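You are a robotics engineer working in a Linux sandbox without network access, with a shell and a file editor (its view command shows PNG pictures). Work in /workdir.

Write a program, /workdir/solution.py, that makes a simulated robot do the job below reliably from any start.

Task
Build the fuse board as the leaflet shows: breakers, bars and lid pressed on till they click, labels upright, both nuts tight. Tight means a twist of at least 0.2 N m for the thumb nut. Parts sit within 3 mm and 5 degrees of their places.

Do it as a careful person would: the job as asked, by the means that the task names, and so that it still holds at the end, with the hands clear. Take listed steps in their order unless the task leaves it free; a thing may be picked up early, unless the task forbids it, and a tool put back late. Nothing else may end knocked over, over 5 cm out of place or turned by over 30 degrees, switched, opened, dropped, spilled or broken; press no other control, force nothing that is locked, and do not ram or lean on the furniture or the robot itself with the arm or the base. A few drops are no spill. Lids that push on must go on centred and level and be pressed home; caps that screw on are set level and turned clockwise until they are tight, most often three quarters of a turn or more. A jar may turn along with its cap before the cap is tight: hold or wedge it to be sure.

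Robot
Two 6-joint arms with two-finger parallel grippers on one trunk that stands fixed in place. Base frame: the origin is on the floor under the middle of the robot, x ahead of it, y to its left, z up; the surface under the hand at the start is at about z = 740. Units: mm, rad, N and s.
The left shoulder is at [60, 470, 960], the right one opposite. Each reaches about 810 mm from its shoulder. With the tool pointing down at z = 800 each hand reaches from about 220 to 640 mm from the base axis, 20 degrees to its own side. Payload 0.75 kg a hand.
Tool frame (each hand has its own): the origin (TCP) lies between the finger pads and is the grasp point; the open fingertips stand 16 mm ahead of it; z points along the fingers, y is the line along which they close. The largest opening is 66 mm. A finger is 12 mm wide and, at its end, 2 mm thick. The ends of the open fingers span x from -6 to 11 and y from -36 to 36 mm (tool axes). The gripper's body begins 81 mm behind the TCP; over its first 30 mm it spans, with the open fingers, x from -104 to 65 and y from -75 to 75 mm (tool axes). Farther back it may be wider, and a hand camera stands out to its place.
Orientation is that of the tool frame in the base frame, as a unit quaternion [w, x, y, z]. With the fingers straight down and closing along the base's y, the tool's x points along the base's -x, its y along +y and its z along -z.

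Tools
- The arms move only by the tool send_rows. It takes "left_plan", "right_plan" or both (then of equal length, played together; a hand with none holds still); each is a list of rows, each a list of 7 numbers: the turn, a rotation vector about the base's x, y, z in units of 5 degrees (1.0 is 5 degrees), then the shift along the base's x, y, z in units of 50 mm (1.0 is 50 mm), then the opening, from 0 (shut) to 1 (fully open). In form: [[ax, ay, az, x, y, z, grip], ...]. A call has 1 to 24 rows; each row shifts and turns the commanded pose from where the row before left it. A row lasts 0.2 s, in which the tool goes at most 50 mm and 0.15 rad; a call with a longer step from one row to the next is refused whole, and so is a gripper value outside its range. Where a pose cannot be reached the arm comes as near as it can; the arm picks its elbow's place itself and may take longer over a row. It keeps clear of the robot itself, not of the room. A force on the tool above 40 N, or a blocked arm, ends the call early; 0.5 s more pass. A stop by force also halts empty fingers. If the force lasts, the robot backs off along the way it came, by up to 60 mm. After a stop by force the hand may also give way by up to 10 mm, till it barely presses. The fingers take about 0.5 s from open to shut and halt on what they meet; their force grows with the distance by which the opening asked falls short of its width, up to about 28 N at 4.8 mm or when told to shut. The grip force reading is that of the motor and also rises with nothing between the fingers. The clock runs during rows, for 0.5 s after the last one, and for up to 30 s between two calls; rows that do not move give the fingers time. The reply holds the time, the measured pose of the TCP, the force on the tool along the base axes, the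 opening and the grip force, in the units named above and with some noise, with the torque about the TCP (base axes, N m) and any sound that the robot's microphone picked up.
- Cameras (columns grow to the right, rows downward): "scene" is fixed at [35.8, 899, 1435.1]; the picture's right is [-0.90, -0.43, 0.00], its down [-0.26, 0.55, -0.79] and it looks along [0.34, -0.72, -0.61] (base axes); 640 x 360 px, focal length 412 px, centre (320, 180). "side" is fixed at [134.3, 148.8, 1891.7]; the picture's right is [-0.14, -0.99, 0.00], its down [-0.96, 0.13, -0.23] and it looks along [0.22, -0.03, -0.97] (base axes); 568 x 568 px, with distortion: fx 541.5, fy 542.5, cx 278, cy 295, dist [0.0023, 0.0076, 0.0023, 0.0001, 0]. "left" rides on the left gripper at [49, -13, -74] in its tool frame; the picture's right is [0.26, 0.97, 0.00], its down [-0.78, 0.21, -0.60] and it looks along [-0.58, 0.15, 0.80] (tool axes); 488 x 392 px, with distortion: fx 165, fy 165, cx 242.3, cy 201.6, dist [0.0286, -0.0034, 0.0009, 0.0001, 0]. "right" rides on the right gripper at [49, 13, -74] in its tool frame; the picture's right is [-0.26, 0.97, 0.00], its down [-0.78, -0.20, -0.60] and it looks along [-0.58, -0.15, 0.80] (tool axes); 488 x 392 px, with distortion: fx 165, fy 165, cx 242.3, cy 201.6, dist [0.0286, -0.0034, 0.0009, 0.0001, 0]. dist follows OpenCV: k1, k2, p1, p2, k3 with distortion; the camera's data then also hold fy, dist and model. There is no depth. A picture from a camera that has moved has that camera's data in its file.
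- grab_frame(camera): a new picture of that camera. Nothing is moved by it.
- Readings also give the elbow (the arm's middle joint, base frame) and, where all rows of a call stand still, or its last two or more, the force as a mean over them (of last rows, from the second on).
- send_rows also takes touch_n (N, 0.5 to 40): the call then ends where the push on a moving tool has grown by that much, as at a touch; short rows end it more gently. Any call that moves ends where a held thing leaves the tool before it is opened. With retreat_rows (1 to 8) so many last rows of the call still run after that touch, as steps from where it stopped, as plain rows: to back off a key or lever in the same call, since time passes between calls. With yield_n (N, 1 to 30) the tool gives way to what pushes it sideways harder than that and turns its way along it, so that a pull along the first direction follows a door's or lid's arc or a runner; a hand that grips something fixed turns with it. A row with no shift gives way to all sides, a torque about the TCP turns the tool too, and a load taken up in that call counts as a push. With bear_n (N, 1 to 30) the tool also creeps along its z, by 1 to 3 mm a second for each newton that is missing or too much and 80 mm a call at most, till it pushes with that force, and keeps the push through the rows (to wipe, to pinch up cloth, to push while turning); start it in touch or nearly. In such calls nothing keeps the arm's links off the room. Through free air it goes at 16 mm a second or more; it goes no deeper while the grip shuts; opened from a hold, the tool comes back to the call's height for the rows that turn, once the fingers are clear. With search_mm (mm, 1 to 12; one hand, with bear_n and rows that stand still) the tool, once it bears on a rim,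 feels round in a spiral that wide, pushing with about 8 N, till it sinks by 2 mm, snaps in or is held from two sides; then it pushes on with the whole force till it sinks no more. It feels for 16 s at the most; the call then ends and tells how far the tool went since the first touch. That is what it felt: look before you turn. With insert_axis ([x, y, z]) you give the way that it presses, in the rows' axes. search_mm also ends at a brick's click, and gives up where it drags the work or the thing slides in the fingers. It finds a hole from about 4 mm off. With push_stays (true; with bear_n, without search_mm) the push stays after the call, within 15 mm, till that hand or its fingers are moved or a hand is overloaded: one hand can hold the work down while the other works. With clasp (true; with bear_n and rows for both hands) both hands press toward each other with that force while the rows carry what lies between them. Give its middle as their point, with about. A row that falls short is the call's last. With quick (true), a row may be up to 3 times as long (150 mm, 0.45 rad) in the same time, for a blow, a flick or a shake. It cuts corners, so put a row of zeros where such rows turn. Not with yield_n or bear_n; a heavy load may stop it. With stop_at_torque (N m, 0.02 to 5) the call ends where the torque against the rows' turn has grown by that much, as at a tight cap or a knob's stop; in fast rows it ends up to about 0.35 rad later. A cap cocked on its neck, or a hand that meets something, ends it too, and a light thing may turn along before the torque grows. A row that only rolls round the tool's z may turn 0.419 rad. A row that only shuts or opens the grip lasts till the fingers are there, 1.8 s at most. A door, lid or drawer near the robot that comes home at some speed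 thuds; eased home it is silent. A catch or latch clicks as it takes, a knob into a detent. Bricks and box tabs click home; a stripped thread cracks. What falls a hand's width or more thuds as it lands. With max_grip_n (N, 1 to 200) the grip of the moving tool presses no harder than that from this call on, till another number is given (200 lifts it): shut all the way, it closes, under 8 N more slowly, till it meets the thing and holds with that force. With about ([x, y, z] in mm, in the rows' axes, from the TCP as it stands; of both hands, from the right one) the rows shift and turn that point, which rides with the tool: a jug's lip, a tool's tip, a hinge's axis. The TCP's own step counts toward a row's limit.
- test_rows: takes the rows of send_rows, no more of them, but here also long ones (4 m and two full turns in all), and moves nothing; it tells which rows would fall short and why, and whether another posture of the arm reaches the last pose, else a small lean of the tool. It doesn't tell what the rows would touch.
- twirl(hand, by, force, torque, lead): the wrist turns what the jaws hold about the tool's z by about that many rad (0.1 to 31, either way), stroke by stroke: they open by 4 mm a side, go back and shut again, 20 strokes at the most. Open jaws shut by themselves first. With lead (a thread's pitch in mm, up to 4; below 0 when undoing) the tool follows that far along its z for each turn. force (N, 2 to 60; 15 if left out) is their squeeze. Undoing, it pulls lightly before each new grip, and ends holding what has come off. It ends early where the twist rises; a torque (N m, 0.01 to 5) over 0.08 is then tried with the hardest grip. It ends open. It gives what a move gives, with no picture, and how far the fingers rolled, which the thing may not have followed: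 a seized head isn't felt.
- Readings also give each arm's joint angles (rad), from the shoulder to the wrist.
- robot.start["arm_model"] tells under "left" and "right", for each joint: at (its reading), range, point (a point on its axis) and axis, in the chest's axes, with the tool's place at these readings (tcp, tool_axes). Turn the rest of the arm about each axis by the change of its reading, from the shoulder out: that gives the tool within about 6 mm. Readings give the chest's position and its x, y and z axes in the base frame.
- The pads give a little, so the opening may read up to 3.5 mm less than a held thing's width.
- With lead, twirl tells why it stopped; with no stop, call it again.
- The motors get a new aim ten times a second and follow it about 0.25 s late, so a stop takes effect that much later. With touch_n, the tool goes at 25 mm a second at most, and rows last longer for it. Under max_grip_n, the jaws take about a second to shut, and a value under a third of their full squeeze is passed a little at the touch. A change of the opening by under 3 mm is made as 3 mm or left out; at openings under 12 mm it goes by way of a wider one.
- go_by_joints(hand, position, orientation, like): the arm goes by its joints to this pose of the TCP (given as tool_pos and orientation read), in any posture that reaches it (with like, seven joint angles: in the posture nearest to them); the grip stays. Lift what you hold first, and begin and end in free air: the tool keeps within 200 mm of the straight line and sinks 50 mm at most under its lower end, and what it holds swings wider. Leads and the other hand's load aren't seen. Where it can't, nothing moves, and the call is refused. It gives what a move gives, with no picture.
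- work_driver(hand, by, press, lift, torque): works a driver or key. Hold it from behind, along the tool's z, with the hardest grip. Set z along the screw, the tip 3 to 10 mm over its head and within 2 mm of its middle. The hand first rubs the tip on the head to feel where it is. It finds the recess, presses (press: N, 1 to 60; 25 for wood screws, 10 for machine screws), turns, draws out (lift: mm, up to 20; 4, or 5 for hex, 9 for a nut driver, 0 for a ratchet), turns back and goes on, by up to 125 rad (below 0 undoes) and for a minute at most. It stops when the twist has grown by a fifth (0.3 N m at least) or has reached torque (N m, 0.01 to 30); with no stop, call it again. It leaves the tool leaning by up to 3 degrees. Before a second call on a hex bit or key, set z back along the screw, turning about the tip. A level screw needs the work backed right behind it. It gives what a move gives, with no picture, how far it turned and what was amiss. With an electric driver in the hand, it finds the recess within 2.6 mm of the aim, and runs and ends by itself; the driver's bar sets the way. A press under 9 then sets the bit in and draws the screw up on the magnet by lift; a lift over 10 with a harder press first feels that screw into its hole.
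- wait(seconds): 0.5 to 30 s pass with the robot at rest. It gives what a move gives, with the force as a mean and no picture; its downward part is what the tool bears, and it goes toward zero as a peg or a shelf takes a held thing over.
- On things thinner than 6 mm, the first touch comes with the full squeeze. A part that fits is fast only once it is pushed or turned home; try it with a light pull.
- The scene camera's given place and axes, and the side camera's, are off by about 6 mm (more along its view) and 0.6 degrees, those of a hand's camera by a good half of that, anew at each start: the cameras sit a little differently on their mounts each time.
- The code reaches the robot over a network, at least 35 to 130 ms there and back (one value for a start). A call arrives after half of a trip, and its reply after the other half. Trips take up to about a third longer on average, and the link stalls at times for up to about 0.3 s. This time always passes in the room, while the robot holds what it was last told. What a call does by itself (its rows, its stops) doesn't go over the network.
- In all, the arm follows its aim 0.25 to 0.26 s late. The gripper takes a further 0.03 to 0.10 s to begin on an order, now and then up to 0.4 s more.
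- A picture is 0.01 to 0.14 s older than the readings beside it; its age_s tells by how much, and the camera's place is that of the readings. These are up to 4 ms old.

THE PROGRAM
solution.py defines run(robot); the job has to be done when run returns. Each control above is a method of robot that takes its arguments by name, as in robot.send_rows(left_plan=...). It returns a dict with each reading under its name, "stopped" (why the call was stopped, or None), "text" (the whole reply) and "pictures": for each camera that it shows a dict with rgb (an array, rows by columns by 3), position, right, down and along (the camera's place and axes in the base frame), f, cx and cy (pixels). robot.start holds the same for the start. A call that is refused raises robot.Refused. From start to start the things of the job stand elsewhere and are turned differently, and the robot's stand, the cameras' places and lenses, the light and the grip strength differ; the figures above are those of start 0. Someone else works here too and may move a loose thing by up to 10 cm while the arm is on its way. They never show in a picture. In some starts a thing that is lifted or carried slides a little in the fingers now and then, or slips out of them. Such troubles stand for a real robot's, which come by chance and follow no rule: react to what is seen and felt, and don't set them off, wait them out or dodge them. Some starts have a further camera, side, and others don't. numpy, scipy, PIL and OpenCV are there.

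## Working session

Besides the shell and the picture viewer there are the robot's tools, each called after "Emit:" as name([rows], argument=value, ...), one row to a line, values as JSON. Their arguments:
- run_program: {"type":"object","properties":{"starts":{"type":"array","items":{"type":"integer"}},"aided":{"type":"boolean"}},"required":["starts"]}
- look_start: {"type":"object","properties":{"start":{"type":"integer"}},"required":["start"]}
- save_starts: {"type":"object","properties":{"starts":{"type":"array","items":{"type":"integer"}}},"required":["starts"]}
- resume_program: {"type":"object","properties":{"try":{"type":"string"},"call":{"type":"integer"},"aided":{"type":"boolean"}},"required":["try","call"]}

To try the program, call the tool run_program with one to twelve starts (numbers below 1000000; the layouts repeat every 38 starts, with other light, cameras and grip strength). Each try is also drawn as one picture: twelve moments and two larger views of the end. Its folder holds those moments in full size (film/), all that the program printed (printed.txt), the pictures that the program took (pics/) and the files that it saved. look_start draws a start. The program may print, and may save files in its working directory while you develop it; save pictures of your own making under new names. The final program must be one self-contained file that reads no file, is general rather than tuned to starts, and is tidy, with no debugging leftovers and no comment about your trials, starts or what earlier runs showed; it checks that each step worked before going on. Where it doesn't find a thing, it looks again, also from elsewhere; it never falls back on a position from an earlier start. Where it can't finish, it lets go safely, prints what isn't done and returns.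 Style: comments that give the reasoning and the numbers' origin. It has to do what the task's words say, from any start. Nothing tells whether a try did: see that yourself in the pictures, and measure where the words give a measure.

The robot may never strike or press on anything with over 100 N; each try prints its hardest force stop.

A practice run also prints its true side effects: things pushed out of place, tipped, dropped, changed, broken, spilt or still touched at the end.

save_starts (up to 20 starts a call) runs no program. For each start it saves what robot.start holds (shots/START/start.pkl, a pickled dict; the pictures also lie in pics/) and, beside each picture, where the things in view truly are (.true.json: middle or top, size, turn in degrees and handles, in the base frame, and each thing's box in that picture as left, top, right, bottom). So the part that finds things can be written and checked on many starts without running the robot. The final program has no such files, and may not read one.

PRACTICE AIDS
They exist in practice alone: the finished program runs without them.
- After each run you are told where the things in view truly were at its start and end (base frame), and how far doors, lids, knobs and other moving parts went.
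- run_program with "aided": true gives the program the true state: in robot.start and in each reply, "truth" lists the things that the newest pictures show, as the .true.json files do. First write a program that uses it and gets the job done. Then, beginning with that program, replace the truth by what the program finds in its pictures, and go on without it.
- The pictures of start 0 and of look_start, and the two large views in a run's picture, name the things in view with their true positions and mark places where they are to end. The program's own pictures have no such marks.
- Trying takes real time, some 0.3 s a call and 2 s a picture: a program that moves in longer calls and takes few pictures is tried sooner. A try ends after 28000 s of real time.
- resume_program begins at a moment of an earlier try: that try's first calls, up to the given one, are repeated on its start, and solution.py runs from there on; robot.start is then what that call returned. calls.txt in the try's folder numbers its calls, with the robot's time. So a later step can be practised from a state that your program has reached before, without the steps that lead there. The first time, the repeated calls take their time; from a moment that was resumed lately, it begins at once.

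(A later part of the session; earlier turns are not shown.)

```bash
cd /workdir; sed -n 292,482p src/70_job.py
```

```text
        finally:
            self.in_hand = before

    def set_aside(self, parts, point):
        """Takes the first of some parts that can be moved away from a point. Tells whether there was one."""
        for part in parts:
            try:
                leg = Planner(self.scene, part).leg_aside(point)
            except Trouble:
                continue
            self.carry(leg)
            return True
        return False

    def recover(self):
        """Frees the hands: a part that has fallen counts as lost, one that is still held is put down.
        If it has turned in the fingers, they may have room only when it is let go a little above the mat."""
        for h, arm in enumerate(self.arms.values()):
            for height in (0, 0, 4, 8, 12):
                part = arm.hand.held
                if part is None or self.clicked:
                    break
                with contextlib.suppress(Trouble):
                    arm.jaws(0)
                    if arm.hand.opening < EMPTY:
                        part.lose()
                        arm.hand.held = None
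                        break
                    planner, so_far = Planner(self.scene, part), np.where(np.arange(2) == h, 0, np.inf)[:, None]
                    grasp, width = inv(part.local)[None], np.array([arm.hand.opening])
                    self.put(arm, planner.any_spot(grasp, width, so_far, part.middle, height)[2], planner.room)
            self.let_go(arm)

    def let_go(self, arm):
        """Lowers a part that could not be put down properly onto whatever is under it, and opens the hand."""
        part = arm.hand.held
        if part:
            room = Planner(self.scene, part).room
            height = room.headroom(place(part.T, part.shape.skin), 0, 0)
            with contextlib.suppress(Trouble):
                arm.line(shifted(arm.tool.T, -Z * max(height, 0)), speed=9, touch=True)
            with contextlib.suppress(Trouble):
                self.release(arm, room, PLAY + 2)

    def make_room(self, part, seat):
        """Moves a loose part that keeps the fingers from this one or from its seat, or else just the nearest."""
        if not self.revisit(part):
            raise Trouble(f'the {part.kind} is not where it was')
        planner, fit = Planner(self.scene, part), FITS[part.kind]
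        seats = shifted(seat.T, Z * fit.loose) @ ways_round(part.kind)
        poses, rise = (planner.starts(), HOVER) if planner.can_hold(seats, fit.over) else (seats, fit.over)
        point, freeing = place(poses[0], part.shape.middle), []
        others = sorted((other for other in self.scene.loose if other is not part),
                        key=lambda other: other.shape.outside(place(inv(other.T), point)[None])[0])[:5]
        for other in others:
            T, other.local = other.local, None
            freeing += [other] * int(Planner(self.scene, part).can_hold(poses, rise))
            other.local = T
        if not self.set_aside(freeing + others * (poses is not seats), point):
            raise Trouble(f'no hand can bring the {part.kind} to its seat')

    # ------------------------------------------------------------ sliding the mat

    def way_to(self, goal):
        """The level shift that takes the mat's origin to a place given in the base frame."""
        return place(self.scene.base.T, goal) * (1, 1, 0)

    def drag(self, arm, handle, grasp, goal):
        """Drags the mat by a thing on it, with a look after each step. The soft joints have to be led by a pull,
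        which grows till the mat follows, at 15 to 20 N. A push downward keeps the housing between its stops."""
        base, way, pull = self.scene.base, unit(self.way_to(goal)), 8
        # The housing has about 3 mm of play between its stops.
        self.belief.loosen(self.housing, spreads((2, 2, 0), (0, 0, 0.3)))
        for _ in range(24):
            left, start = self.way_to(goal), arm.tool.T
            if left @ way < 8 or norm(left) < 14 or pull > 40:
                return
            step = unit(left) * min(norm(left), 15)
            try:
                arm.line(shifted(handle.T @ grasp, step), speed=5, force=unit(step) * pull - Z * 9, touch=True)
            finally:
                moved = (arm.tool.T - start)[:3, 3] * (1, 1, 0)
                base.local = shifted(base.local, -moved)
                self.belief.loosen(base, spreads((0.3, 0.3, 0), (0, 0, 0.05)) * (norm(moved) + 3), handle.middle)
                self.touched(arm)
                arm.look()
            pull += 4 * ((left - self.way_to(goal)) @ unit(step) < 0.5 * norm(step))

    def slide(self, handle, goal):
        """Takes hold of a thing that is fast on the mat, and slides the mat; what is beside it stays behind.
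        Tells whether a hand could set about it."""
        scene, planner = self.scene, Planner(self.scene)
        cost, name, grasp, width = Planner(scene, handle).haul(self.way_to(goal))
        if not np.isfinite(cost):
            return False
        arm, T = self.use(name), handle.T @ grasp
        arm.travel(arm.above(T, planner.room, HOVER, way_out(T)), self.sky, OPEN)
        self.look(arm)
        self.grip(arm, handle.T @ grasp, width, planner.room)
        staying = [scene.table, scene.leaflet] + scene.beside_mat
        for thing in staying:
            thing.fix_to(scene.base)
        try:
            self.drag(arm, handle, grasp, goal)
            arm.press(arm.tool.T, 0, rest=0)
        finally:
            for thing in staying:
                thing.fix_to(scene.bench)
            self.withdraw(arm, width + PLAY + 2, Planner(scene).room)
        self.belief.loosen(self.housing, spreads((1, 1, 0), (0, 0, 0.4)))
        self.look(arm)
        for part in staying[2:]:
            if part.local is not None:
                self.revisit(part)
        return True

    def move_mat(self, handle, goal):
        """Brings the mat to within 20 mm of a place. What it could push off the table's edge is first put on it."""
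        scene, sought = self.scene, []
        for _ in range(16):
            if norm(self.way_to(goal)) < 20:
                return
            unknown = [part for part in scene.lost if part not in sought and self.way_to(goal)[0] < -10]
            at_edge = [part for part in scene.beside_mat if part.middle[0] < MAT[0][0] + 30 and len(part.failed) < 4]
            try:
                if unknown:
                    sought.append(unknown[0])
                    self.retrieve(unknown[0])
                elif not self.set_aside(at_edge, self.housing.middle) and not self.slide(handle, goal):
                    return
            except Trouble as trouble:
                print(f'mat: {trouble}')
                self.recover()

    # ------------------------------------------------------------ seating

    def push(self, arm, T, forces=PUSHES):
        """Presses down at T, ever harder, till it clicks, the hand has slid past it or the arm can do no more."""
        self.touched(arm)
        for force in forces:
            height = (arm.tool.T - T)[2, 3]
            if self.clicked or height < -4 or arm.load > 33 or arm.aim[1] >= SHOULDER_END:
                break
            arm.press(shifted(T, Z * height), force)

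    def insert(self, arm, seat, room):
        """Brings the held part into its seat, rim by rim, and lets it go."""
        part = arm.hand.held
        fit, module = FITS[part.kind], part.kind in MODULES

        def off():
            return (part.T - seat.T)[:3, 3]

        def at(height, shift=0):
            # To turn the wrist for an error that moves no corner by 0.6 mm would do more harm than good.
            near = norm(gap(part.T, seat.T)[3:]) * part.shape.radius < 0.6
            return pose((part if near else seat).T[:3, :3], seat.T[:3, 3] + Z * height + shift) @ inv(part.local)

        def check():
            view = self.check_hold(arm)
            T, body = at(fit.loose), RADII > 10
            if not arm.reaches(T) or room.headroom(place(T, balls_at(arm.hand.opening)[body]), RADII[body] - 3, 0) < 0:
                raise Trouble(f'the {part.kind} has turned in the fingers')
            return view

        def line_up():
            """Comes over the seat, as high as the arm reaches. Returns where the way down begins."""
            aside = MODULE_ASIDE * module
            height = next((h for h in range(fit.over, int(fit.rims[0][0]) + 18, -4) if arm.reaches(at(h, 1.5 * aside))),
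                          fit.rims[0][0] + 18)
            arm.travel(at(height, 1.5 * aside), self.sky)
            view = check()
            # Should the light mislead, the grommet is turned back, since it has to look darker each time.
            if part.kind == 'grommet' and groove_shade(view, part) < 0.95 - 0.13 * part.upsets:
                part.local, part.upsets = part.local @ overturned('grommet'), part.upsets + 1
                raise Trouble('the grommet is upside down')
            return at(height - 8, aside)

        def dip(start, entry, shift):
            arm.line(start, at(entry + 10, shift), speed=12)
            check()
            arm.line(at(entry + 5, shift), speed=4)
            if norm((off() - shift)[:2]) > 1.1:
                arm.line(at(entry + 3, shift), speed=4)
            arm.line(at(entry + 1, shift), at(max(entry - 10, 2 if module else -1), shift), speed=4, touch=True)

        def sink():
            """The rest of the way from below the last rim. Tells whether the part may be let go."""
            if off()[2] > 9 and not module:
                arm.line(at(off()[2] - 4), at(-1), speed=6, touch=True)
            if module and not -1.5 < off()[1] < 2.5:
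```

```bash
cd /workdir; cat src/60_plan.py src/48_room.py
```

```text
# ---------------------------------------------------------------- planning

BAR_HOLDS = ([(Y, 55.5, (x, 0, 22), abs(x) / 4) for x in (0, 2.5, -2.5)]
             + [(X, 14, (0, y, 21), 0.5 + abs(y) / 7) for y in (0, 20, -20)]
             + [(Z, 33.4, (x, 0, 16.7), 2) for x in (2.5, -2.5)])
# Where a part may be held: the line along which the jaws close, its width there, the middle of the pads, and a
# cost. Holds beside the middle keep the fingertips off the mat where a thin part lies flat.
HOLDS = {
    **{kind: [(X, 44.2, (0, y, 58.5), 0.6 * (y != 0)) for y in (0, 3 * slots, -3 * slots)]
       + [(Y, 18 * slots - 1.5, (0, 0, 56), 1)]
       + [(Z, 47.3, (x, y, 23.6), 3) for x in (33, -33) for y in (3 * slots, -3 * slots)] for kind, (slots, _) in MODULES.items()},
    'neutral': BAR_HOLDS, 'earth': BAR_HOLDS,
    'grommet': [(X, 12.6, (0, 0, z), 0) for z in (13.5, 9)]
    + [(axis, width, (x, 0, 11.2), 0.5) for axis, width in ((Y, 28.5), (Z, 22.4)) for x in (2.5, -2.5)],
    'sleeve': [(X, 15.8, (0, y, z), abs(y) / 4) for y in (0, 2.5, -2.5) for z in (10, 30)] + [(Z, 39.8, (0, 0, 19.9), 4)],
    'nut': [(X, NUT_WIDTH, WHEEL, 0), (X, NUT_WIDTH, WHEEL - 3 * Z, 2), (Z, NUT_HEIGHT, (0, 0, NUT_HEIGHT / 2), 4)],
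    # The comb's teeth leave room for a finger only at the ends of its spine, or between two of them.
    'comb': [(X, 9.8, (0, y, 24), 3) for y in (75.5, -75.5)] + [(Y, 7.2, (13, y, 25.2), 0) for y in (9, -9)]
    + [(Z, 23.8, (2, 0, 11.9), 2), (Z, 23.8, (-5.5, 0, 11.9), 6)],
    'cover': [(X, 8.4, (x, 0, 43), 0) for x in (FIN_X, -FIN_X)],
    'lid': [(X, 57.3, (0, y, 14), abs(y) / 10) for y in (0, 25, -25, 50, -50)],
    # The mat's friction acts about the trough's middle, so the mat hardly turns when it is dragged by that.
    'housing': [(X, 17.2, (TROUGH_X, y, z), abs(y) / 10 + z / 4) for y in range(-45, 46, 15) for z in (22, 27, 32)],
}
ROUND = 'sleeve', 'nut'
# The ways in which a part may be put down between two legs, if more than upright.
SET_DOWN = {'grommet': UPRIGHT + ON_END + ON_SIDE + ON_BACK, 'neutral': UPRIGHT + ON_END, 'earth': UPRIGHT + ON_END,
            'comb': UPRIGHT * 2 + ON_TEETH, **{kind: UPRIGHT * 3 + ON_SIDE[:1] for kind in ROUND},
            **{kind: UPRIGHT + ON_SIDE for kind in MODULES}}
# A leg is one pick and one place. Costs are in the same units: risk and time, by judgement.
LEG_COST, CRAMP_COSTS = 8, np.array([np.inf, 7, 3, 1, 0])
HOVER, NUT_OPENING = 40, 36
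# Square grasps are tried first, then those that are askew by these degrees as well.
SKEWS = (), (8, 15), (8, 15, 22, 28)
# A hand camera's line of sight to the pads, in the tool's frame.
SIGHT = unit(PADS - (49, 0, -74))
DOWN = np.diag([-1., 1, -1])
ATTITUDES = np.array([rot(spin(2, towards * DEG) @ X * lean * DEG) @ spin(2, yaw * DEG) @ DOWN
                      for lean in range(0, 64, 7) for towards in range(0, 360, 15) for yaw in range(0, 360, 30)])


def overturned(kind):
    """The turn that stands a part on its head in the same place."""
    middle = SHAPES[kind].middle
    return pose(p=middle) @ pose(rot(X * np.pi)) @ pose(p=-middle)


def spins(kind):
    """Turns of a round part, which make no difference to it. Half a turn will do: the jaws are alike."""
    return pose(spin(2, np.arange(0, 180, 15) * DEG if kind in ROUND else np.zeros(1)))


def ways_round(kind):
    """The ways round in which a part fits its seat. Labels, levers and the comb's teeth leave only one."""
    return np.vstack([spins(kind)] + [[HALF_TURN]] * (kind in ('grommet', 'neutral', 'earth', 'blank', 'cover', 'lid')))


def nearest_alike(kind, T, other):
    """Of the poses in which a part is just as it is at T, the one that is least turned from another."""
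    if kind not in ROUND:
        return min(T @ ways_round(kind), key=lambda T: norm(gap(T, other)[3:]))
    if kind == 'sleeve' and T[:3, 2] @ other[:3, 2] < 0:
        T = T @ overturned(kind)
    R = T[:3, :3].T @ other[:3, :3]
    return T @ pose(spin(2, np.arctan2(R[1, 0] - R[0, 1], R[0, 0] + R[1, 1])))


@functools.cache
def grasps_of(kind, skews):
    """The poses of the tool in a part's frame at which only the pads meet the part, with width and cost.
    Jaws that close askew by a few degrees still hold by friction, and each degree adds 3 mm to the reach."""
    found, angles, shape = [], np.arange(0, 360, 7.5) * DEG, SHAPES[kind]
    tilts = [(0, 1)] + list(itertools.product(np.outer(skews, (1, -1)).ravel(), (1, 2)))
    for (axis, width, point, cost), sense, (skew, about) in itertools.product(HOLDS[kind], (1, -1), tilts):
        across, tilt = np.roll(axis, 1), rot(np.roll(axis, about) * skew * DEG)
        R = tilt @ rot(np.outer(angles, axis)) @ np.c_[np.cross(sense * axis, across), sense * axis, across]
        # The pads, 10 mm wide, meet the part's corners, or their edges meet its faces. Friction holds to 31 degrees.
        cornerwise, edgewise = np.ptp(shape.hull @ tilt @ axis), width / np.cos(skew * DEG) + 0.18 * abs(skew)
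        if skew and edgewise < cornerwise and abs(skew) + np.arctan(10 / width) / DEG > 31:
            continue
        width = min(cornerwise, edgewise)
        poses = pose(R, point - R @ PADS)
        points = place(poses, balls_at(min(width + PLAY, OPEN)))
        clear = (shape.outside(points.reshape(-1, 3)).reshape(len(poses), -1) > RADII + 0.3).all(1)
        # Seen along its axis, a nut glares in the lamp and shows little of how far off it is.
        glare = 4 * (kind == 'nut') * (np.abs(R[:, 2] @ SIGHT) > 0.95)
        found += itertools.compress(zip(poses, itertools.repeat(width), cost + (skew / 7) ** 2 + glare),
                                    clear & (width < OPEN - 4))
    return tuple(np.array(column) for column in zip(*found))


# A hand takes a part, which lies at start, in a grasp and brings it to goal: its seat, if the leg is the last.
Leg = collections.namedtuple('Leg', 'cost hand part start grasp width goal last')


class Planner:
    """Weighs poses of the hands among all things but one part, and finds that part's way to its seat."""

    def __init__(self, scene, part=None):
        self.scene, self.part, self.names = scene, part, list(scene.hands)
        self.room = Room([thing for thing in scene.things if thing is not part] + scene.hazards)

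    def effort(self, T, widths, rise, pushing):
        """The cost for either hand of being at poses T, of coming there from rise mm above, and of pushing there."""
        slack, weak = np.stack([hand.tool.slack(T, rise) for hand in self.scene.hands.values()], 1)
        leeway, some = np.zeros(len(T), int), np.flatnonzero(slack.max(0) > 0)
        leeway[some] = self.room.leeway(T[some], np.minimum(np.broadcast_to(widths, len(T))[some] + PLAY, OPEN))
        # Best are fingers that point down, jaws that close level and a camera that looks down on the work.
        bearing = 6 * (1 + T[:, 2, 2]) + 6 * T[:, 2, 1] ** 2 + 2 * (1 + T[:, 2, :3] @ (-0.6, 0, 0.8))
        posture = 3 * np.exp(-np.abs(slack) / 0.08) + pushing * weak
        return np.where(slack > 0, bearing + CRAMP_COSTS[leeway] + posture, np.inf)

    def costs(self, poses, grasps, widths, rise=HOVER, pushing=0):
        """The effort by hand, pose of the part and grasp."""
        flat = poses.reshape(-1, 4, 4)
        down, skew = (flat[:, 2, :3] @ grasps[:, :3, k].T for k in (2, 1))
        i, j = np.nonzero((down < -0.25) & (np.abs(skew) < 0.75))
        costs = np.full((2, len(flat), len(grasps)), np.inf, np.float32)
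        costs[:, i, j] = self.effort(flat[i] @ grasps[j], widths[j], rise, pushing)
        return costs.reshape(2, *poses.shape[:-2], len(grasps))

    def spots(self, count):
        """Random poses of the part on bare mat, most of them where both arms reach, and the cost of each."""
        shape, tries = self.part.shape, 12 * count
        R = spin(2, dice.uniform(0, 7, tries)) @ dice.choice(SET_DOWN.get(self.part.kind, UPRIGHT), tries)
        shoulders = place(self.scene.base.T, SHOULDER * (1, 0, 1))
        middles = np.c_[dice.triangular(MAT[0][0], MAT[0][0], MAT[0][1], tries),
                        shoulders[1] + dice.laplace(0, 150, tries)]
        poses = pose(R, np.c_[middles - (R @ shape.middle)[:, :2], -(R @ shape.hull.T)[:, 2].min(1)])
        points = place(poses, np.vstack([shape.hull, shape.spots[::2]])) * (1, 1, 0)
        on_mat = (SHAPES['mat'].outside(points.reshape(-1, 3) - 4 * Z).reshape(tries, -1) < -3.9).all(1)
        some = np.flatnonzero(on_mat & (self.room.headroom(points, 0, 8) >= 0))[:count]
        return poses[some], 1.0 * (self.room.headroom(points[some], 0, 18) < 0)

    def starts(self):
        """The part's pose, in all turns that are the same to it. One of them has a round part's x level."""
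        T, kind = self.part.T, self.part.kind
        if kind not in ROUND:
            return T[None]
        T = T @ pose(spin(2, np.arctan2(-T[2, 0], T[2, 1])))
        return np.vstack([T @ spins(kind)] + [T @ overturned(kind) @ spins(kind)] * (kind == 'sleeve'))

    def grasps(self, skews):
        """The part's grasps with their widths, and their costs by hand: more for those like one that failed."""
        grasps, widths, charges = grasps_of(self.part.kind, skews)
        charges = np.tile(charges, (2, 1))
        for name, failed in self.part.failed:
            charges[self.names.index(name)] += 3 * ((grasps[:, :3, :3] * failed[:3, :3]).sum((1, 2)) > 2.85)
        return grasps, widths, charges

    def first_leg(self, seat, rise, pushing, skews, count=500):
        """The first leg of the cheapest way to a seat, by up to three places on the mat."""
        kind, (grasps, widths, charges) = self.part.kind, self.grasps(skews)
        starts, seats = self.starts(), seat @ ways_round(kind)
        picking, seating = self.costs(starts, grasps, widths), self.costs(seats, grasps, widths, rise, pushing)
        # By hand and grasp: the cost of the rest of the way once the part is held so, and where it goes next.
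        direct = seating.min(1)
        onward, via, opening = direct, None, picking.min(1) + charges + LEG_COST
        if (opening + direct).min() > opening.min() + direct.min() + LEG_COST + 2:
            spots, crowding = self.spots(count // 4 if kind in ROUND else count)
            spots = spots[:, None] @ spins(kind)
            there = self.costs(spots, grasps, widths)
            for _ in range(3 * (len(spots) > 0)):
                beyond = (there + (charges + LEG_COST + onward)[:, None, None]).min((0, 2, 3)) + crowding
                via = (there + beyond[:, None, None]).reshape(2, -1, len(grasps))
                onward = np.minimum(direct, via.min(1))
        h, g = np.unravel_index((opening + onward).argmin(), direct.shape)
        last = direct[h, g] <= onward[h, g]
        goal = seats[seating[h, :, g].argmin()] if last else spots.reshape(-1, 4, 4)[via[h, :, g].argmin()]
        return Leg((opening + onward)[h, g], self.names[h], self.part, starts[picking[h, :, g].argmin()],
                   grasps[g], widths[g], goal, last)

    def any_spot(self, grasps, widths, so_far, shunned, height=0):
        """The best hand, grasp and spot for putting the part down, away from a point. so_far is by hand and grasp."""
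        spots, crowding = self.spots(400)
        spots = shifted(spots, Z * height)
        crowding += np.maximum(130 - norm(place(spots, self.part.shape.middle) - shunned, axis=1), 0) / 5
        total = self.costs(spots, grasps, widths) + crowding[:, None] + so_far[:, None]
        if not np.isfinite(total).any():
            raise Trouble(f'there is no place to put the {self.part.kind} down')
        h, s, g = np.unravel_index(total.argmin(), total.shape)
        return h, g, spots[s]

    def leg_aside(self, shunned):
        grasps, widths, charges = self.grasps(SKEWS[1])
        starts = self.starts()
        picking = self.costs(starts, grasps, widths)
        h, g, spot = self.any_spot(grasps, widths, picking.min(1) + charges, shunned)
        return Leg(0, self.names[h], self.part, starts[picking[h, :, g].argmin()], grasps[g], widths[g], spot, False)

    def can_hold(self, poses, rise):
        """Whether a hand can hold the part at one of some poses."""
        return np.isfinite(self.costs(poses, *self.grasps(SKEWS[-1])[:2], rise)).any()

    def haul(self, shift):
        """The cost, hand, grasp and width for dragging the part by a shift, or by as much of it as can be done.
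        All round the part moves along with it."""
        grasps, widths, charges = grasps_of(self.part.kind, SKEWS[1])
        total, short = self.costs(self.part.T, grasps, widths, HOVER, 0.5) + charges, np.inf
        for way in np.linspace(12, max(norm(shift) - 10, 12), 5):
            ends = shifted(self.part.T @ grasps, way * unit(shift))
            slack = np.array([hand.tool.slack(ends, HOVER)[0] for hand in self.scene.hands.values()])
            short = np.where(slack > 0, norm(shift) - way, short)
        total = total + short / 2
        h, g = np.unravel_index(total.argmin(), total.shape)
        return total[h, g], self.names[h], grasps[g], widths[g]

    def pointing(self, point, tip, opening, charge, rise=0, pushing=0):
        """The best hand and pose for having the tool's point tip at a point. charge adds to the attitudes' costs."""
        T = pose(ATTITUDES, point - ATTITUDES @ tip)
        total = self.effort(T, opening - PLAY, rise, pushing) + charge
        if not np.isfinite(total).any():
            raise Trouble(f'no hand reaches {np.round(point)}')
        h, k = np.unravel_index(total.argmin(), total.shape)
        return self.names[h], T[k]

    def strokes(self, seat):
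        """The hand and the row of poses, clockwise about a nut's seat, that give the longest stroke. It is best to
        stand on the nut's axis and only roll; where that is out of reach, the hand leans and swings on a cone."""
        leans = np.array([0, 15, -15, 22, -22, 30, -30, 37, -37, 45, -45])
        R = spin(1, leans * DEG) @ DOWN
        grasps = pose(R, Z * 11.5 - R @ (PADS * Z))
        # Two laps, so that no stroke is cut in two where the angles begin anew.
        nuts = seat @ pose(spin(2, -np.arange(0, 720, 5) * DEG))
        costs = self.costs(nuts, grasps, np.full(len(grasps), NUT_OPENING - PLAY))
        best = 0, None, None
        for h, g in np.ndindex(2, len(grasps)):
            q = self.scene.hands[self.names[h]].tool.joints(nuts @ grasps[g])
            smooth = np.r_[True, np.abs(np.diff(q, axis=0)).max(1) < 0.3]
            fine = np.r_[False, (costs[h, :, g] < 9) & smooth, False]
            for first, end in np.flatnonzero(np.diff(fine)).reshape(-1, 2):
                length = min(end - first, 34 if g else 56)
                worth = length / (4 + costs[h, first:end, g].mean())
                if worth > best[0] and length > 5:
                    first += (end - first - length) // 2
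                    best = worth, self.names[h], nuts[first:first + length] @ grasps[g]
        if not best[0]:
            raise Trouble('no hand can turn the nut')
        return best[1:]


# ---------------------------------------------------------------- room for the hand

def gripper_balls():
    """Balls that fill the gripper: middle in the tool's frame, radius, and the finger (1, -1) that carries it."""
    finger = [(17, 14.5, -48, 11), (10, 16, -70, 12), (-10, 16, -70, 12)]
    for z in (15.5, 12, 8, 3, -3, -10, -18, -26, -35, -45, -55):
        back, front, inner, outer = (np.interp(-z, (-15.75, 35, 57), ends) for ends in
                                     ((-2.35, -20.7, -28.5), (7.55, 17.8, 18), (0, 5, 6.5), (1.4, 23.1, 24)))
        r = min(int((15.75 - z) / 12), 4)
        finger += [(x, y, z, r) for x in np.linspace(back + r, front - r, int((front - back) / (6 + 2 * r)) + 2)
                   for y in (inner + r, outer - r)]
    rail = [(x, y, -96, 15) for x in (-10, 10) for y in range(-60, 61, 20)]
    camera = [ball for side in (1, -1) for ball in ((54, 14 * side, -82, 17), (32, 10 * side, -95, 15))]
    # Across from the camera a box of 42 x 42 x 23 mm stands out on a bracket, tilted by 25 degrees.
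    body = [(-87.4 - 0.9 * a, y, -115 + 0.42 * a, 14) for a in (-13, 0, 13) for y in (-13, 0, 13)]
    body += [(-50, 0, -140, 20), (0, 0, -140, 38), (0, 0, -200, 45)]
    balls = np.array([(x, side * y, z, r, side) for x, y, z, r in finger for side in (1, -1)]
                     + [(*ball, 0) for ball in rail + camera + body], np.float32)
    return balls[:, :3], balls[:, 3].astype(np.int32), balls[:, 4]


BALLS, RADII, CARRIERS = gripper_balls()
# The jaws open by at least this much more than what they hold: twice the error of a move on either side.
PLAY = 6
# The room that a hand may have to spare, in steps.
SPARES = 0, 2, 4, 7


def balls_at(opening):
    return BALLS + np.multiply.outer(np.multiply.outer(opening, CARRIERS / 2), Y).astype(np.float32)


class Room(Relief):
    """A relief with copies in which all things have grown sideways by 0 to 60 mm."""

    def __init__(self, things):
        super().__init__(things)
        self.grown = np.empty((61, *self.map.shape), np.uint8)
        self.grown[0] = np.clip(self.map + 10.5, 0, 255)
        for k in range(60):
            # Crosses and squares by turns add up to an octagon.
            kernel = cv2.getStructuringElement(cv2.MORPH_RECT if k % 2 else cv2.MORPH_CROSS, (3, 3))
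            self.grown[k + 1] = cv2.dilate(self.grown[k], kernel)

    def headroom(self, points, radii, spare):
        """How far the lowest of some balls is above whatever is under it or within spare mm of that."""
        return (points[..., 2] - radii + 10 - self.grown[(radii + spare, *self.cells(points))]).min(-1)

    def leeway(self, T, openings):
        """For hands at many poses: how many of the steps of spare room each has. None means that it collides."""
        steps = np.zeros(len(T), int)
        for first in range(0, len(T), 1000):
            some = np.arange(first, min(first + 1000, len(T)))
            points = place(T[some].astype(np.float32), balls_at(openings[some]))
            for spare in SPARES:
                free = self.headroom(points, RADII, spare) > 0.3
                some, points = some[free], points[free]
                steps[some] += 1
        return steps
```

```bash
cd /workdir; cat src/47_find.py
```

```text
# ---------------------------------------------------------------- finding the parts

# How far a paint's hue strays, as a share of its brightness. Metals mirror their surroundings.
STRAY = np.array([{'mat': .02, 'smoke': .03, 'wood': .04, 'white': .03, 'grey': .03, 'steel': .04, 'brass': .09,
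                   'copper': .09}.get(name, .06) for name in PAINT], np.float32)
# The least and most brightness of a face that looks up and of one that doesn't, as shares of its paint's.
SHADES = np.log([[{'brass': (.4, 1.7), 'copper': (.55, 1.5), 'mat': (.55, 1.2), 'smoke': (.8, 1.15),
                   'black': (.4, 1.7)}.get(name, (.68, 1.3)) for name in PAINT],
                 [{'brass': (.3, 1.3), 'smoke': (.65, 1.05), 'black': (.25, 1.2)}.get(name, (.3, .95))
                  for name in PAINT]]).astype(np.float32)
# The lid lets the ground show through. Its colours over either, without and with the lamp's mirror image on it.
LID_PAINTS = {'mat': (PAINT['smoke'], (150, 160, 163)), 'wood': ((127, 107, 88), (182, 172, 169))}
# The ways in which a part can rest on the flat, as turns from upright.
UPRIGHT, ON_SIDE, ON_BACK = [np.eye(3)], [rot(X * np.pi / 2), rot(X * -np.pi / 2)], [rot(X * np.pi)]
ON_END = [rot(Y * np.pi / 2), rot(Y * -np.pi / 2)]
# A comb that has tipped over rests on its spine's edge and the tips of its teeth.
ON_TEETH = [rot(Y * 54 * DEG)]
RESTS = {'grommet': UPRIGHT + ON_END[:1], 'neutral': UPRIGHT + ON_END[:1], 'earth': UPRIGHT + ON_END[:1],
         'sleeve': UPRIGHT + ON_SIDE[:1], 'nut': UPRIGHT, 'cover': UPRIGHT, 'lid': UPRIGHT,
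         'comb': UPRIGHT + ON_END[1:] + ON_TEETH, **{kind: UPRIGHT + ON_SIDE for kind in MODULES}}
# And those that a part only comes to by a fall.
MISHAPS = {'grommet': ON_SIDE[:1], 'neutral': ON_SIDE[:1] + ON_BACK, 'earth': ON_SIDE[:1] + ON_BACK, 'sleeve': [],
           'nut': ON_SIDE[:1] + ON_BACK, 'cover': [], 'lid': [], 'comb': ON_BACK,
           **{kind: ON_END for kind in MODULES}}
# The paint by which each kind is first picked out.
TELLTALE = {'grommet': 'black', 'neutral': 'blue', 'earth': 'green', 'sleeve': 'black', 'nut': 'brass',
            'comb': 'copper', 'cover': 'white', 'lid': 'smoke', **{k: sort[1] for k, sort in MODULES.items()}}
# Poses that look much like a part's true one: a module turned about, the comb off by a tooth, the lid off along.
HALF_TURN = pose(rot(Z * np.pi))
LOOK_ALIKES = {'comb': [pose(p=Y * y) for y in (-18, 18)], 'lid': [pose(p=Y * y) for y in (-10, 10)],
               **{kind: [HALF_TURN] for kind in MODULES if kind != 'blank'}}
# The large and plain come first, so that a small part isn't seen in a piece or a shadow of another.
TIERS = (['cover'], ['main', 'trip', 'orange', 'blue', 'green'], ['blank'], ['comb', 'neutral', 'earth'], ['nut'],
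         ['grommet', 'sleeve'], ['lid'])
# A gain or loss in likelihood below this may come from a sliver at the edge of a picture.
CLEAR_GAIN = 100
# The doubt about a part that rests on level ground.
RESTING = spreads((3, 3, 0.3), (0.5, 0.5, 5))
# A true find mostly shows over 0.6 of its edges, a false one under 0.5. Less is put up with at last.
BARS = 0.6, 0.52, 0.4


def edge_share(part, agreement):
    """The share of a part's edges that was found. Those of the clear lid are faint, so it is given more."""
    share = agreement[1] / (agreement[0] + 10)
    return share / 2 + 0.35 if part.kind == 'lid' else share


class Relief:
    """The height of the table and of some things on it, on a grid of 1 mm that reaches from trunk to leaflet."""

    def __init__(self, things):
        self.corner = np.array([-440, -640])
        self.map = np.full((760, 1320), MAT[2][0], np.float32)
        pieces = [place(thing.T, corners) for thing in things
                  for corners, solid in zip(thing.shape.corners, thing.shape.solid) if solid]
        for corners in sorted(pieces, key=lambda corners: corners[:, 2].max()):
            outline = cv2.convexHull(((corners[:, :2] - self.corner)[:, ::-1] * 16).astype(np.int32))
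            cv2.fillConvexPoly(self.map, outline, corners[:, 2].max(), cv2.LINE_4, 4)

    def cells(self, points):
        return tuple(np.clip(points[..., k] - self.corner[k] + 0.5, 0, self.map.shape[k] - 1).astype(np.int32)
                     for k in (0, 1))

    def under(self, points):
        return self.map[self.cells(points)]

    def footing(self, shape, poses):
        """Points on a shape and the ground under them, 2 mm inward: a part may lie right beside a step."""
        points = place(poses, shape.skin)
        return points, self.under(points + 2 * unit((place(poses, shape.middle)[..., None, :] - points) * (1, 1, 0)))

    def level(self, shape, poses):
        return np.ptp(self.footing(shape, poses)[1], axis=-1) < 1

    def settle(self, shape, rests, poses):
        """Poses let down till the shape touches. On level ground it also falls into the nearest way of resting."""
        ups = np.array(rests)[:, 2]
        up = np.einsum('kij,kj->ki', poses[:, :3, :3], ups[(poses[:, 2, :3] @ ups.T).argmax(1)])
        turn = unit(np.cross(up, Z)) * (np.arccos(np.clip(up[:, 2], -1, 1)) * self.level(shape, poses))[:, None]
        poses = nudged(poses @ pose(p=shape.middle), np.c_[0 * turn, turn]) @ pose(p=-shape.middle)
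        points, ground = self.footing(shape, poses)
        return shifted(poses, Z * (ground - points[..., 2]).max(-1)[:, None])


def pixel_worth(depth):
    """A close view tells more than a far one, but far less than its many pixels would have it."""
    return np.minimum(depth / 250, 1) ** 1.5


class Evidence:
    """For every second pixel of a view: the log likelihood of each paint, on a face that looks up or not."""

    def __init__(self, view):
        self.view, self.layers = view, {}
        grid = np.stack(np.meshgrid(np.arange(0, view.width, 2), np.arange(0, view.height, 2)), -1)
        self.columns, self.slopes = grid.shape[1], view.slopes(grid)
        self.pixels = view.image[::2, ::2].reshape(-1, 3)
        self.burnt = (view.raw[::2, ::2].max(2) > 245).ravel()
        self.likely = np.stack([self.likelihood(paint, k) for k, paint in enumerate(RGB)], 1)
        # What lies beyond the known things may have any colour. So may a nut's side, where it mirrors the ground.
        self.likely[:, COLOUR['none']] = -1
        self.likely[:, COLOUR['mirror']] = np.maximum(self.likely[:, COLOUR['brass']], [[-2], [-1]])
        self.lid_over = {COLOUR[ground]: np.maximum(*(self.likelihood(np.float32(paint), COLOUR['smoke']) - k / 2
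                                                      for k, paint in enumerate(paints)))
                         for ground, paints in LID_PAINTS.items()}

    def likelihood(self, paint, k):
        along, bright = self.pixels @ unit(paint), norm(self.pixels, axis=1)
        stray = (STRAY[k] + 0.1 * self.burnt).astype(np.float32)
        hue = (bright ** 2 - along ** 2) / (2.5 + stray * bright) ** 2
        shade = np.log((along + 1) / norm(paint))
        low, high = SHADES[:, k, :1], SHADES[:, k, 1:]
        beyond = (np.maximum(low - shade, 0) + np.maximum(shade - high, 0)) / 0.15
        # A paint that strays further claims each colour less. A few pixels fit nothing: glints, print, edges.
        return np.log(np.exp(-0.5 * (hue + beyond ** 2)) * (0.04 / stray) + 0.04)

    def layer(self, thing, T):
        """The pixels that a thing covers at a pose in the camera's frame, with its depth and paint at each."""
        depth, who, colour, normal = trace([(thing, T)], self.slopes)
        hit = np.flatnonzero(who == 0)
        return hit, depth[hit], colour[hit] + len(RGB) * (normal[hit] @ self.view.T[2, :3] < 0.7)

    def explain(self, things):
        """Notes the depth of the known things and how well their paints fit, pixel by pixel."""
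        count = len(self.slopes)
        self.depth, paint = np.full(count, np.inf, np.float32), np.zeros(count, int)
        for thing, T in self.view.cast_of(things):
            if thing not in self.layers or np.abs(self.layers[thing][0] - T).max() > 0.002:
                self.layers[thing] = T, *self.layer(thing, T)
            _, hit, depth, paints = self.layers[thing]
            nearer = depth < self.depth[hit]
            self.depth[hit[nearer]], paint[hit[nearer]] = depth[nearer], paints[nearer]
        self.likely[:, COLOUR['smoke']] = np.where(paint == COLOUR['none'], -1, np.where(
            paint == COLOUR['wood'], self.lid_over[COLOUR['wood']], self.lid_over[COLOUR['mat']]))
        self.fits = self.likely.reshape(-1, count)[paint, np.arange(count)]

    def judge(self, thing):
        """How much better the picture is explained with a part than without, and the area that it shows; then
        both for its telltale paint alone."""
        hit, depth, paints = self.layer(thing, inv(self.view.T) @ thing.T)
        worth = 4 * pixel_worth(depth) * (depth < self.depth[hit] + 1)
        better = worth * (self.likely.reshape(-1, len(self.fits))[paints, hit] - self.fits[hit])
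        telling = paints % len(RGB) == COLOUR[TELLTALE[thing.kind]]
        return better.sum(), worth.sum(), better @ telling, worth @ telling

    def weigh(self, shape, poses):
        """The same for a shape at many poses, roughly: from the spots on its faces."""
        T = (inv(self.view.T) @ poses).astype(np.float32)
        gain, shown = np.zeros((2, len(T)))
        middle = place(T, shape.middle)
        reach = shape.radius * self.view.f[0] / np.maximum(middle[:, 2], 1)
        some = np.flatnonzero((middle[:, 2] > 10) & self.view.shows(self.view.pixels(middle), -1.5 * reach))
        T, turns = T[some], T[some, :3, :3].swapaxes(1, 2)
        spots = shape.spots.astype(np.float32) @ turns + T[:, None, :3, 3]
        slant = -dot(shape.facing.astype(np.float32) @ turns, spots)
        which, spot = np.nonzero((slant > 0) & (spots[..., 2] > 10))
        spots, slant = spots[which, spot], slant[which, spot]
        pixels = self.view.pixels(spots)
        inside = self.view.shows(pixels, 1.5)
        u, v = (pixels / 2 + 0.5).astype(int).T * inside
        index = v * self.columns + u
        area = (shape.areas[spot] * slant * self.view.f[0] ** 2 / spots[:, 2] ** 3
                * (inside & (spots[:, 2] < self.depth[index] + 3)))
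        aside = (poses[some, 2, :3] @ shape.facing.T)[which, spot] < 0.7
        better = self.likely[aside.astype(int), shape.tints[spot], index] - self.fits[index]
        worth = area * pixel_worth(spots[:, 2])
        gain[some], shown[some] = np.bincount(which, worth * better, len(T)), np.bincount(which, worth, len(T))
        return gain, shown

    def seeds(self, colour, count):
        """Rays through pixels that this paint fits better than the known things do, and where they meet those."""
        better = self.likely[:, COLOUR[colour]].max(0) - self.fits
        better = cv2.erode(better.reshape(-1, self.columns), np.ones((2, 2))).ravel()
        some = np.flatnonzero((better > 1) & np.isfinite(self.depth) & (self.depth > 95))
        some = dice.permutation(some)[:count]
        rays = np.c_[self.slopes[some], np.ones(len(some))] @ self.view.T[:3, :3].T
        return rays, self.view.T[2, 3] + rays[:, 2] * self.depth[some]


class Search:
    """Seeks parts in some views by their paint, among the things that are known."""

    def __init__(self, scene, evidence, fallen=False):
        self.scene, self.evidence, self.relief = scene, evidence, Relief(scene.built)
        self.rests = {kind: RESTS[kind] + MISHAPS[kind] * fallen for kind in RESTS}

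    def explain(self, things):
        for e in self.evidence:
            e.explain([*things, self.scene.leaflet])

    def weigh(self, kind, poses):
        return sum(np.array(e.weigh(SHAPES[kind], poses)) for e in self.evidence)

    def judge(self, thing):
        return sum(np.array(e.judge(thing)) for e in self.evidence)

    def trials(self, kind, count):
        """Resting poses that put a spot of the kind's telltale paint on a pixel of that paint."""
        shape, poses = SHAPES[kind], [np.zeros((0, 4, 4))]
        marks = shape.spots[shape.tints == COLOUR[TELLTALE[kind]]]
        for e in self.evidence:
            rays, grounds = e.seeds(TELLTALE[kind], count)
            if not len(rays):
                continue
            rays, grounds = (np.repeat(a, min(count // len(a), 30), 0) for a in (rays, grounds))
            R = spin(2, dice.uniform(0, 7, len(rays))) @ dice.choice(self.rests[kind], len(rays))
            T = pose(R, Z * (np.clip(grounds, -8, 80) - (R @ shape.hull.T)[:, 2].min(1))[:, None])
            mark, eye = place(T, dice.choice(marks, len(rays))[:, None])[:, 0], e.view.T[:3, 3]
            poses.append(shifted(T, eye + rays * ((mark[:, 2] - eye[2]) / rays[:, 2])[:, None] - mark))
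        poses = np.vstack(poses)
        x, y, _ = place(poses, shape.middle).T
        return poses[(x > TABLE[0][0] - 10) & (x < 240) & (y > TABLE[1][0]) & (y < TABLE[1][1])]

    def polish(self, kind, poses):
        """The resting pose near the given ones that explains the pictures best."""
        shape, rests = SHAPES[kind], self.rests[kind]
        centre, back = pose(p=shape.middle), pose(p=-shape.middle)

        def settle(middles):
            return self.relief.settle(shape, rests, middles @ back) @ centre

        def score(middles):
            # Of two poses that fit alike, the one that tips less is the likelier.
            gain, shown = self.weigh(kind, middles @ back)
            tipped = np.arccos(np.clip(middles[:, 2, :3] @ np.array(rests)[:, 2].T, -1, 1)).min(1)
            return gain - shown * (0.15 * tipped + 3 * np.maximum(tipped - 0.6, 0))

        tip, step = min(10, 300 / shape.radius), 3 + shape.radius / 15
        middles = climb(score, settle(poses @ centre), spreads((step, step, 0), (tip, tip, 14)), 3, 10, 14, settle)
        return climb(score, middles[:30], spreads((2.5, 2.5, 0), (tip, tip, 5)), 4, 5, 20, settle)[0] @ back

    def offers(self, kind, places):
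        """Poses for a part of this kind at so many likely places."""
        shape, found = SHAPES[kind], []
        poses = self.trials(kind, 2000 // (len(self.evidence) + 1) + 400)
        if len(poses):
            poses = poses[np.argsort(-self.weigh(kind, poses)[0])]
        for _ in range(places):
            if not len(poses):
                break
            near = norm(place(poses - poses[0], shape.middle), axis=1) < max(0.55 * shape.radius, 24)
            # Each way of resting is tried by itself, or the first to fit well would crowd out a better one.
            rest = (poses[:, 2, :3] @ np.array(self.rests[kind])[:, 2].T).argmax(1)
            found += [Thing(kind, self.polish(kind, poses[near & (rest == k)][:40])) for k in np.unique(rest[near])]
            poses = poses[~near]
        return found

    def mark(self, thing):
        """How good a find is, or zero if it is none. A clean fit counts for more than a wide one."""
        gain, shown, telling, painted = self.judge(thing)
        if gain < max(0.5 * shown, CLEAR_GAIN) or telling < 0.3 * painted or self.overlaps(thing.shape, thing.T):
            return 0
        return gain * np.sqrt(gain / shown)

    def overlaps(self, shape, T):
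        """Whether a shape at T would reach deep into another thing, or lie under one."""
        core = place(T, shape.middle + 0.6 * (shape.spots - shape.middle))
        above = place(T, shape.middle) + np.outer(np.arange(0, 40, 2), Z)
        return any((thing.shape.outside(place(inv(thing.T), points)) < 0).mean() > most
                   for thing in self.scene.things + [self.scene.leaflet] for points, most in ((core, 0.15), (above, 0)))

    def likeliest(self, part):
        """A part's pose, or a look-alike of it if that fits the paints better; the edges fit both."""
        poses = [part.T] + [part.T @ slip for slip in LOOK_ALIKES.get(part.kind, [])]
        return max(poses, key=lambda T: self.judge(Thing(part.kind, T))[0])

    def fit(self, part, T):
        """Puts a part at a rough pose and makes that exact by its edges. Returns the share of them that is there."""
        belief, level = self.scene.belief, self.relief.level(part.shape, T)
        part.local, part.parent = T, self.scene.bench
        for _ in range(3):
            belief.admit(part, RESTING if level else spreads(3, 8))
            edges = belief.fit([e.view for e in self.evidence], self.scene.things, [part], 8, 4)
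            T, part.local = part.local, self.likeliest(part)
            if np.allclose(T, part.local):
                break
        belief.loosen(part, spreads((1, 1, 0.2), (0.3, 0.3, 2)) if level else spreads(2, 3))
        return edge_share(part, sum(e.agreement(part) for e in edges))

    def take(self, part, poses, least):
        """Puts a part at the one of some rough poses that fits best, if well enough. Tells whether it did."""
        belief, found = self.scene.belief, []
        before = belief.memory()
        for T in poses:
            belief.recall(before)
            found.append((self.fit(part, T), belief.memory()))
        share, after = max(found, key=lambda entry: entry[0])
        belief.recall(after if share >= least else before)
        if share < least:
            part.local = None
        return share >= least

    def tumbled(self, nut):
        """All the ways in which a nut may rest where it is."""
        R = np.vstack([UPRIGHT, ON_BACK, spin(2, np.arange(0, 360, 20) * DEG) @ ON_SIDE[0]])
        return self.relief.settle(nut.shape, self.rests['nut'], pose(R, place(nut.T, WHEEL) - R @ WHEEL))

    def find(self, parts, bars=BARS):
        """Places those of the lost parts that the pictures show."""
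        for kinds, least in itertools.product(TIERS, bars):
            waiting = [part for part in parts if part.kind in kinds and part.local is None]
            if not waiting:
                continue
            self.explain(self.scene.things)
            offers = []
            for kind in sorted({part.kind for part in waiting}):
                offers += self.offers(kind, 1 + sum(TELLTALE[part.kind] == TELLTALE[kind] for part in waiting))
            for mark, offer in sorted(((self.mark(o), o) for o in offers), key=lambda entry: -entry[0]):
                part = next((part for part in waiting if part.kind == offer.kind and part.local is None), None)
                # The board has paint and edges of all sorts, so a find on it has to fit better.
                bar = least + 0.12 * (self.relief.under(offer.middle) > 1)
                if part and mark and self.mark(offer) > 0.5 * mark and self.take(part, [offer.T], bar):
                    self.explain(self.scene.things)
```

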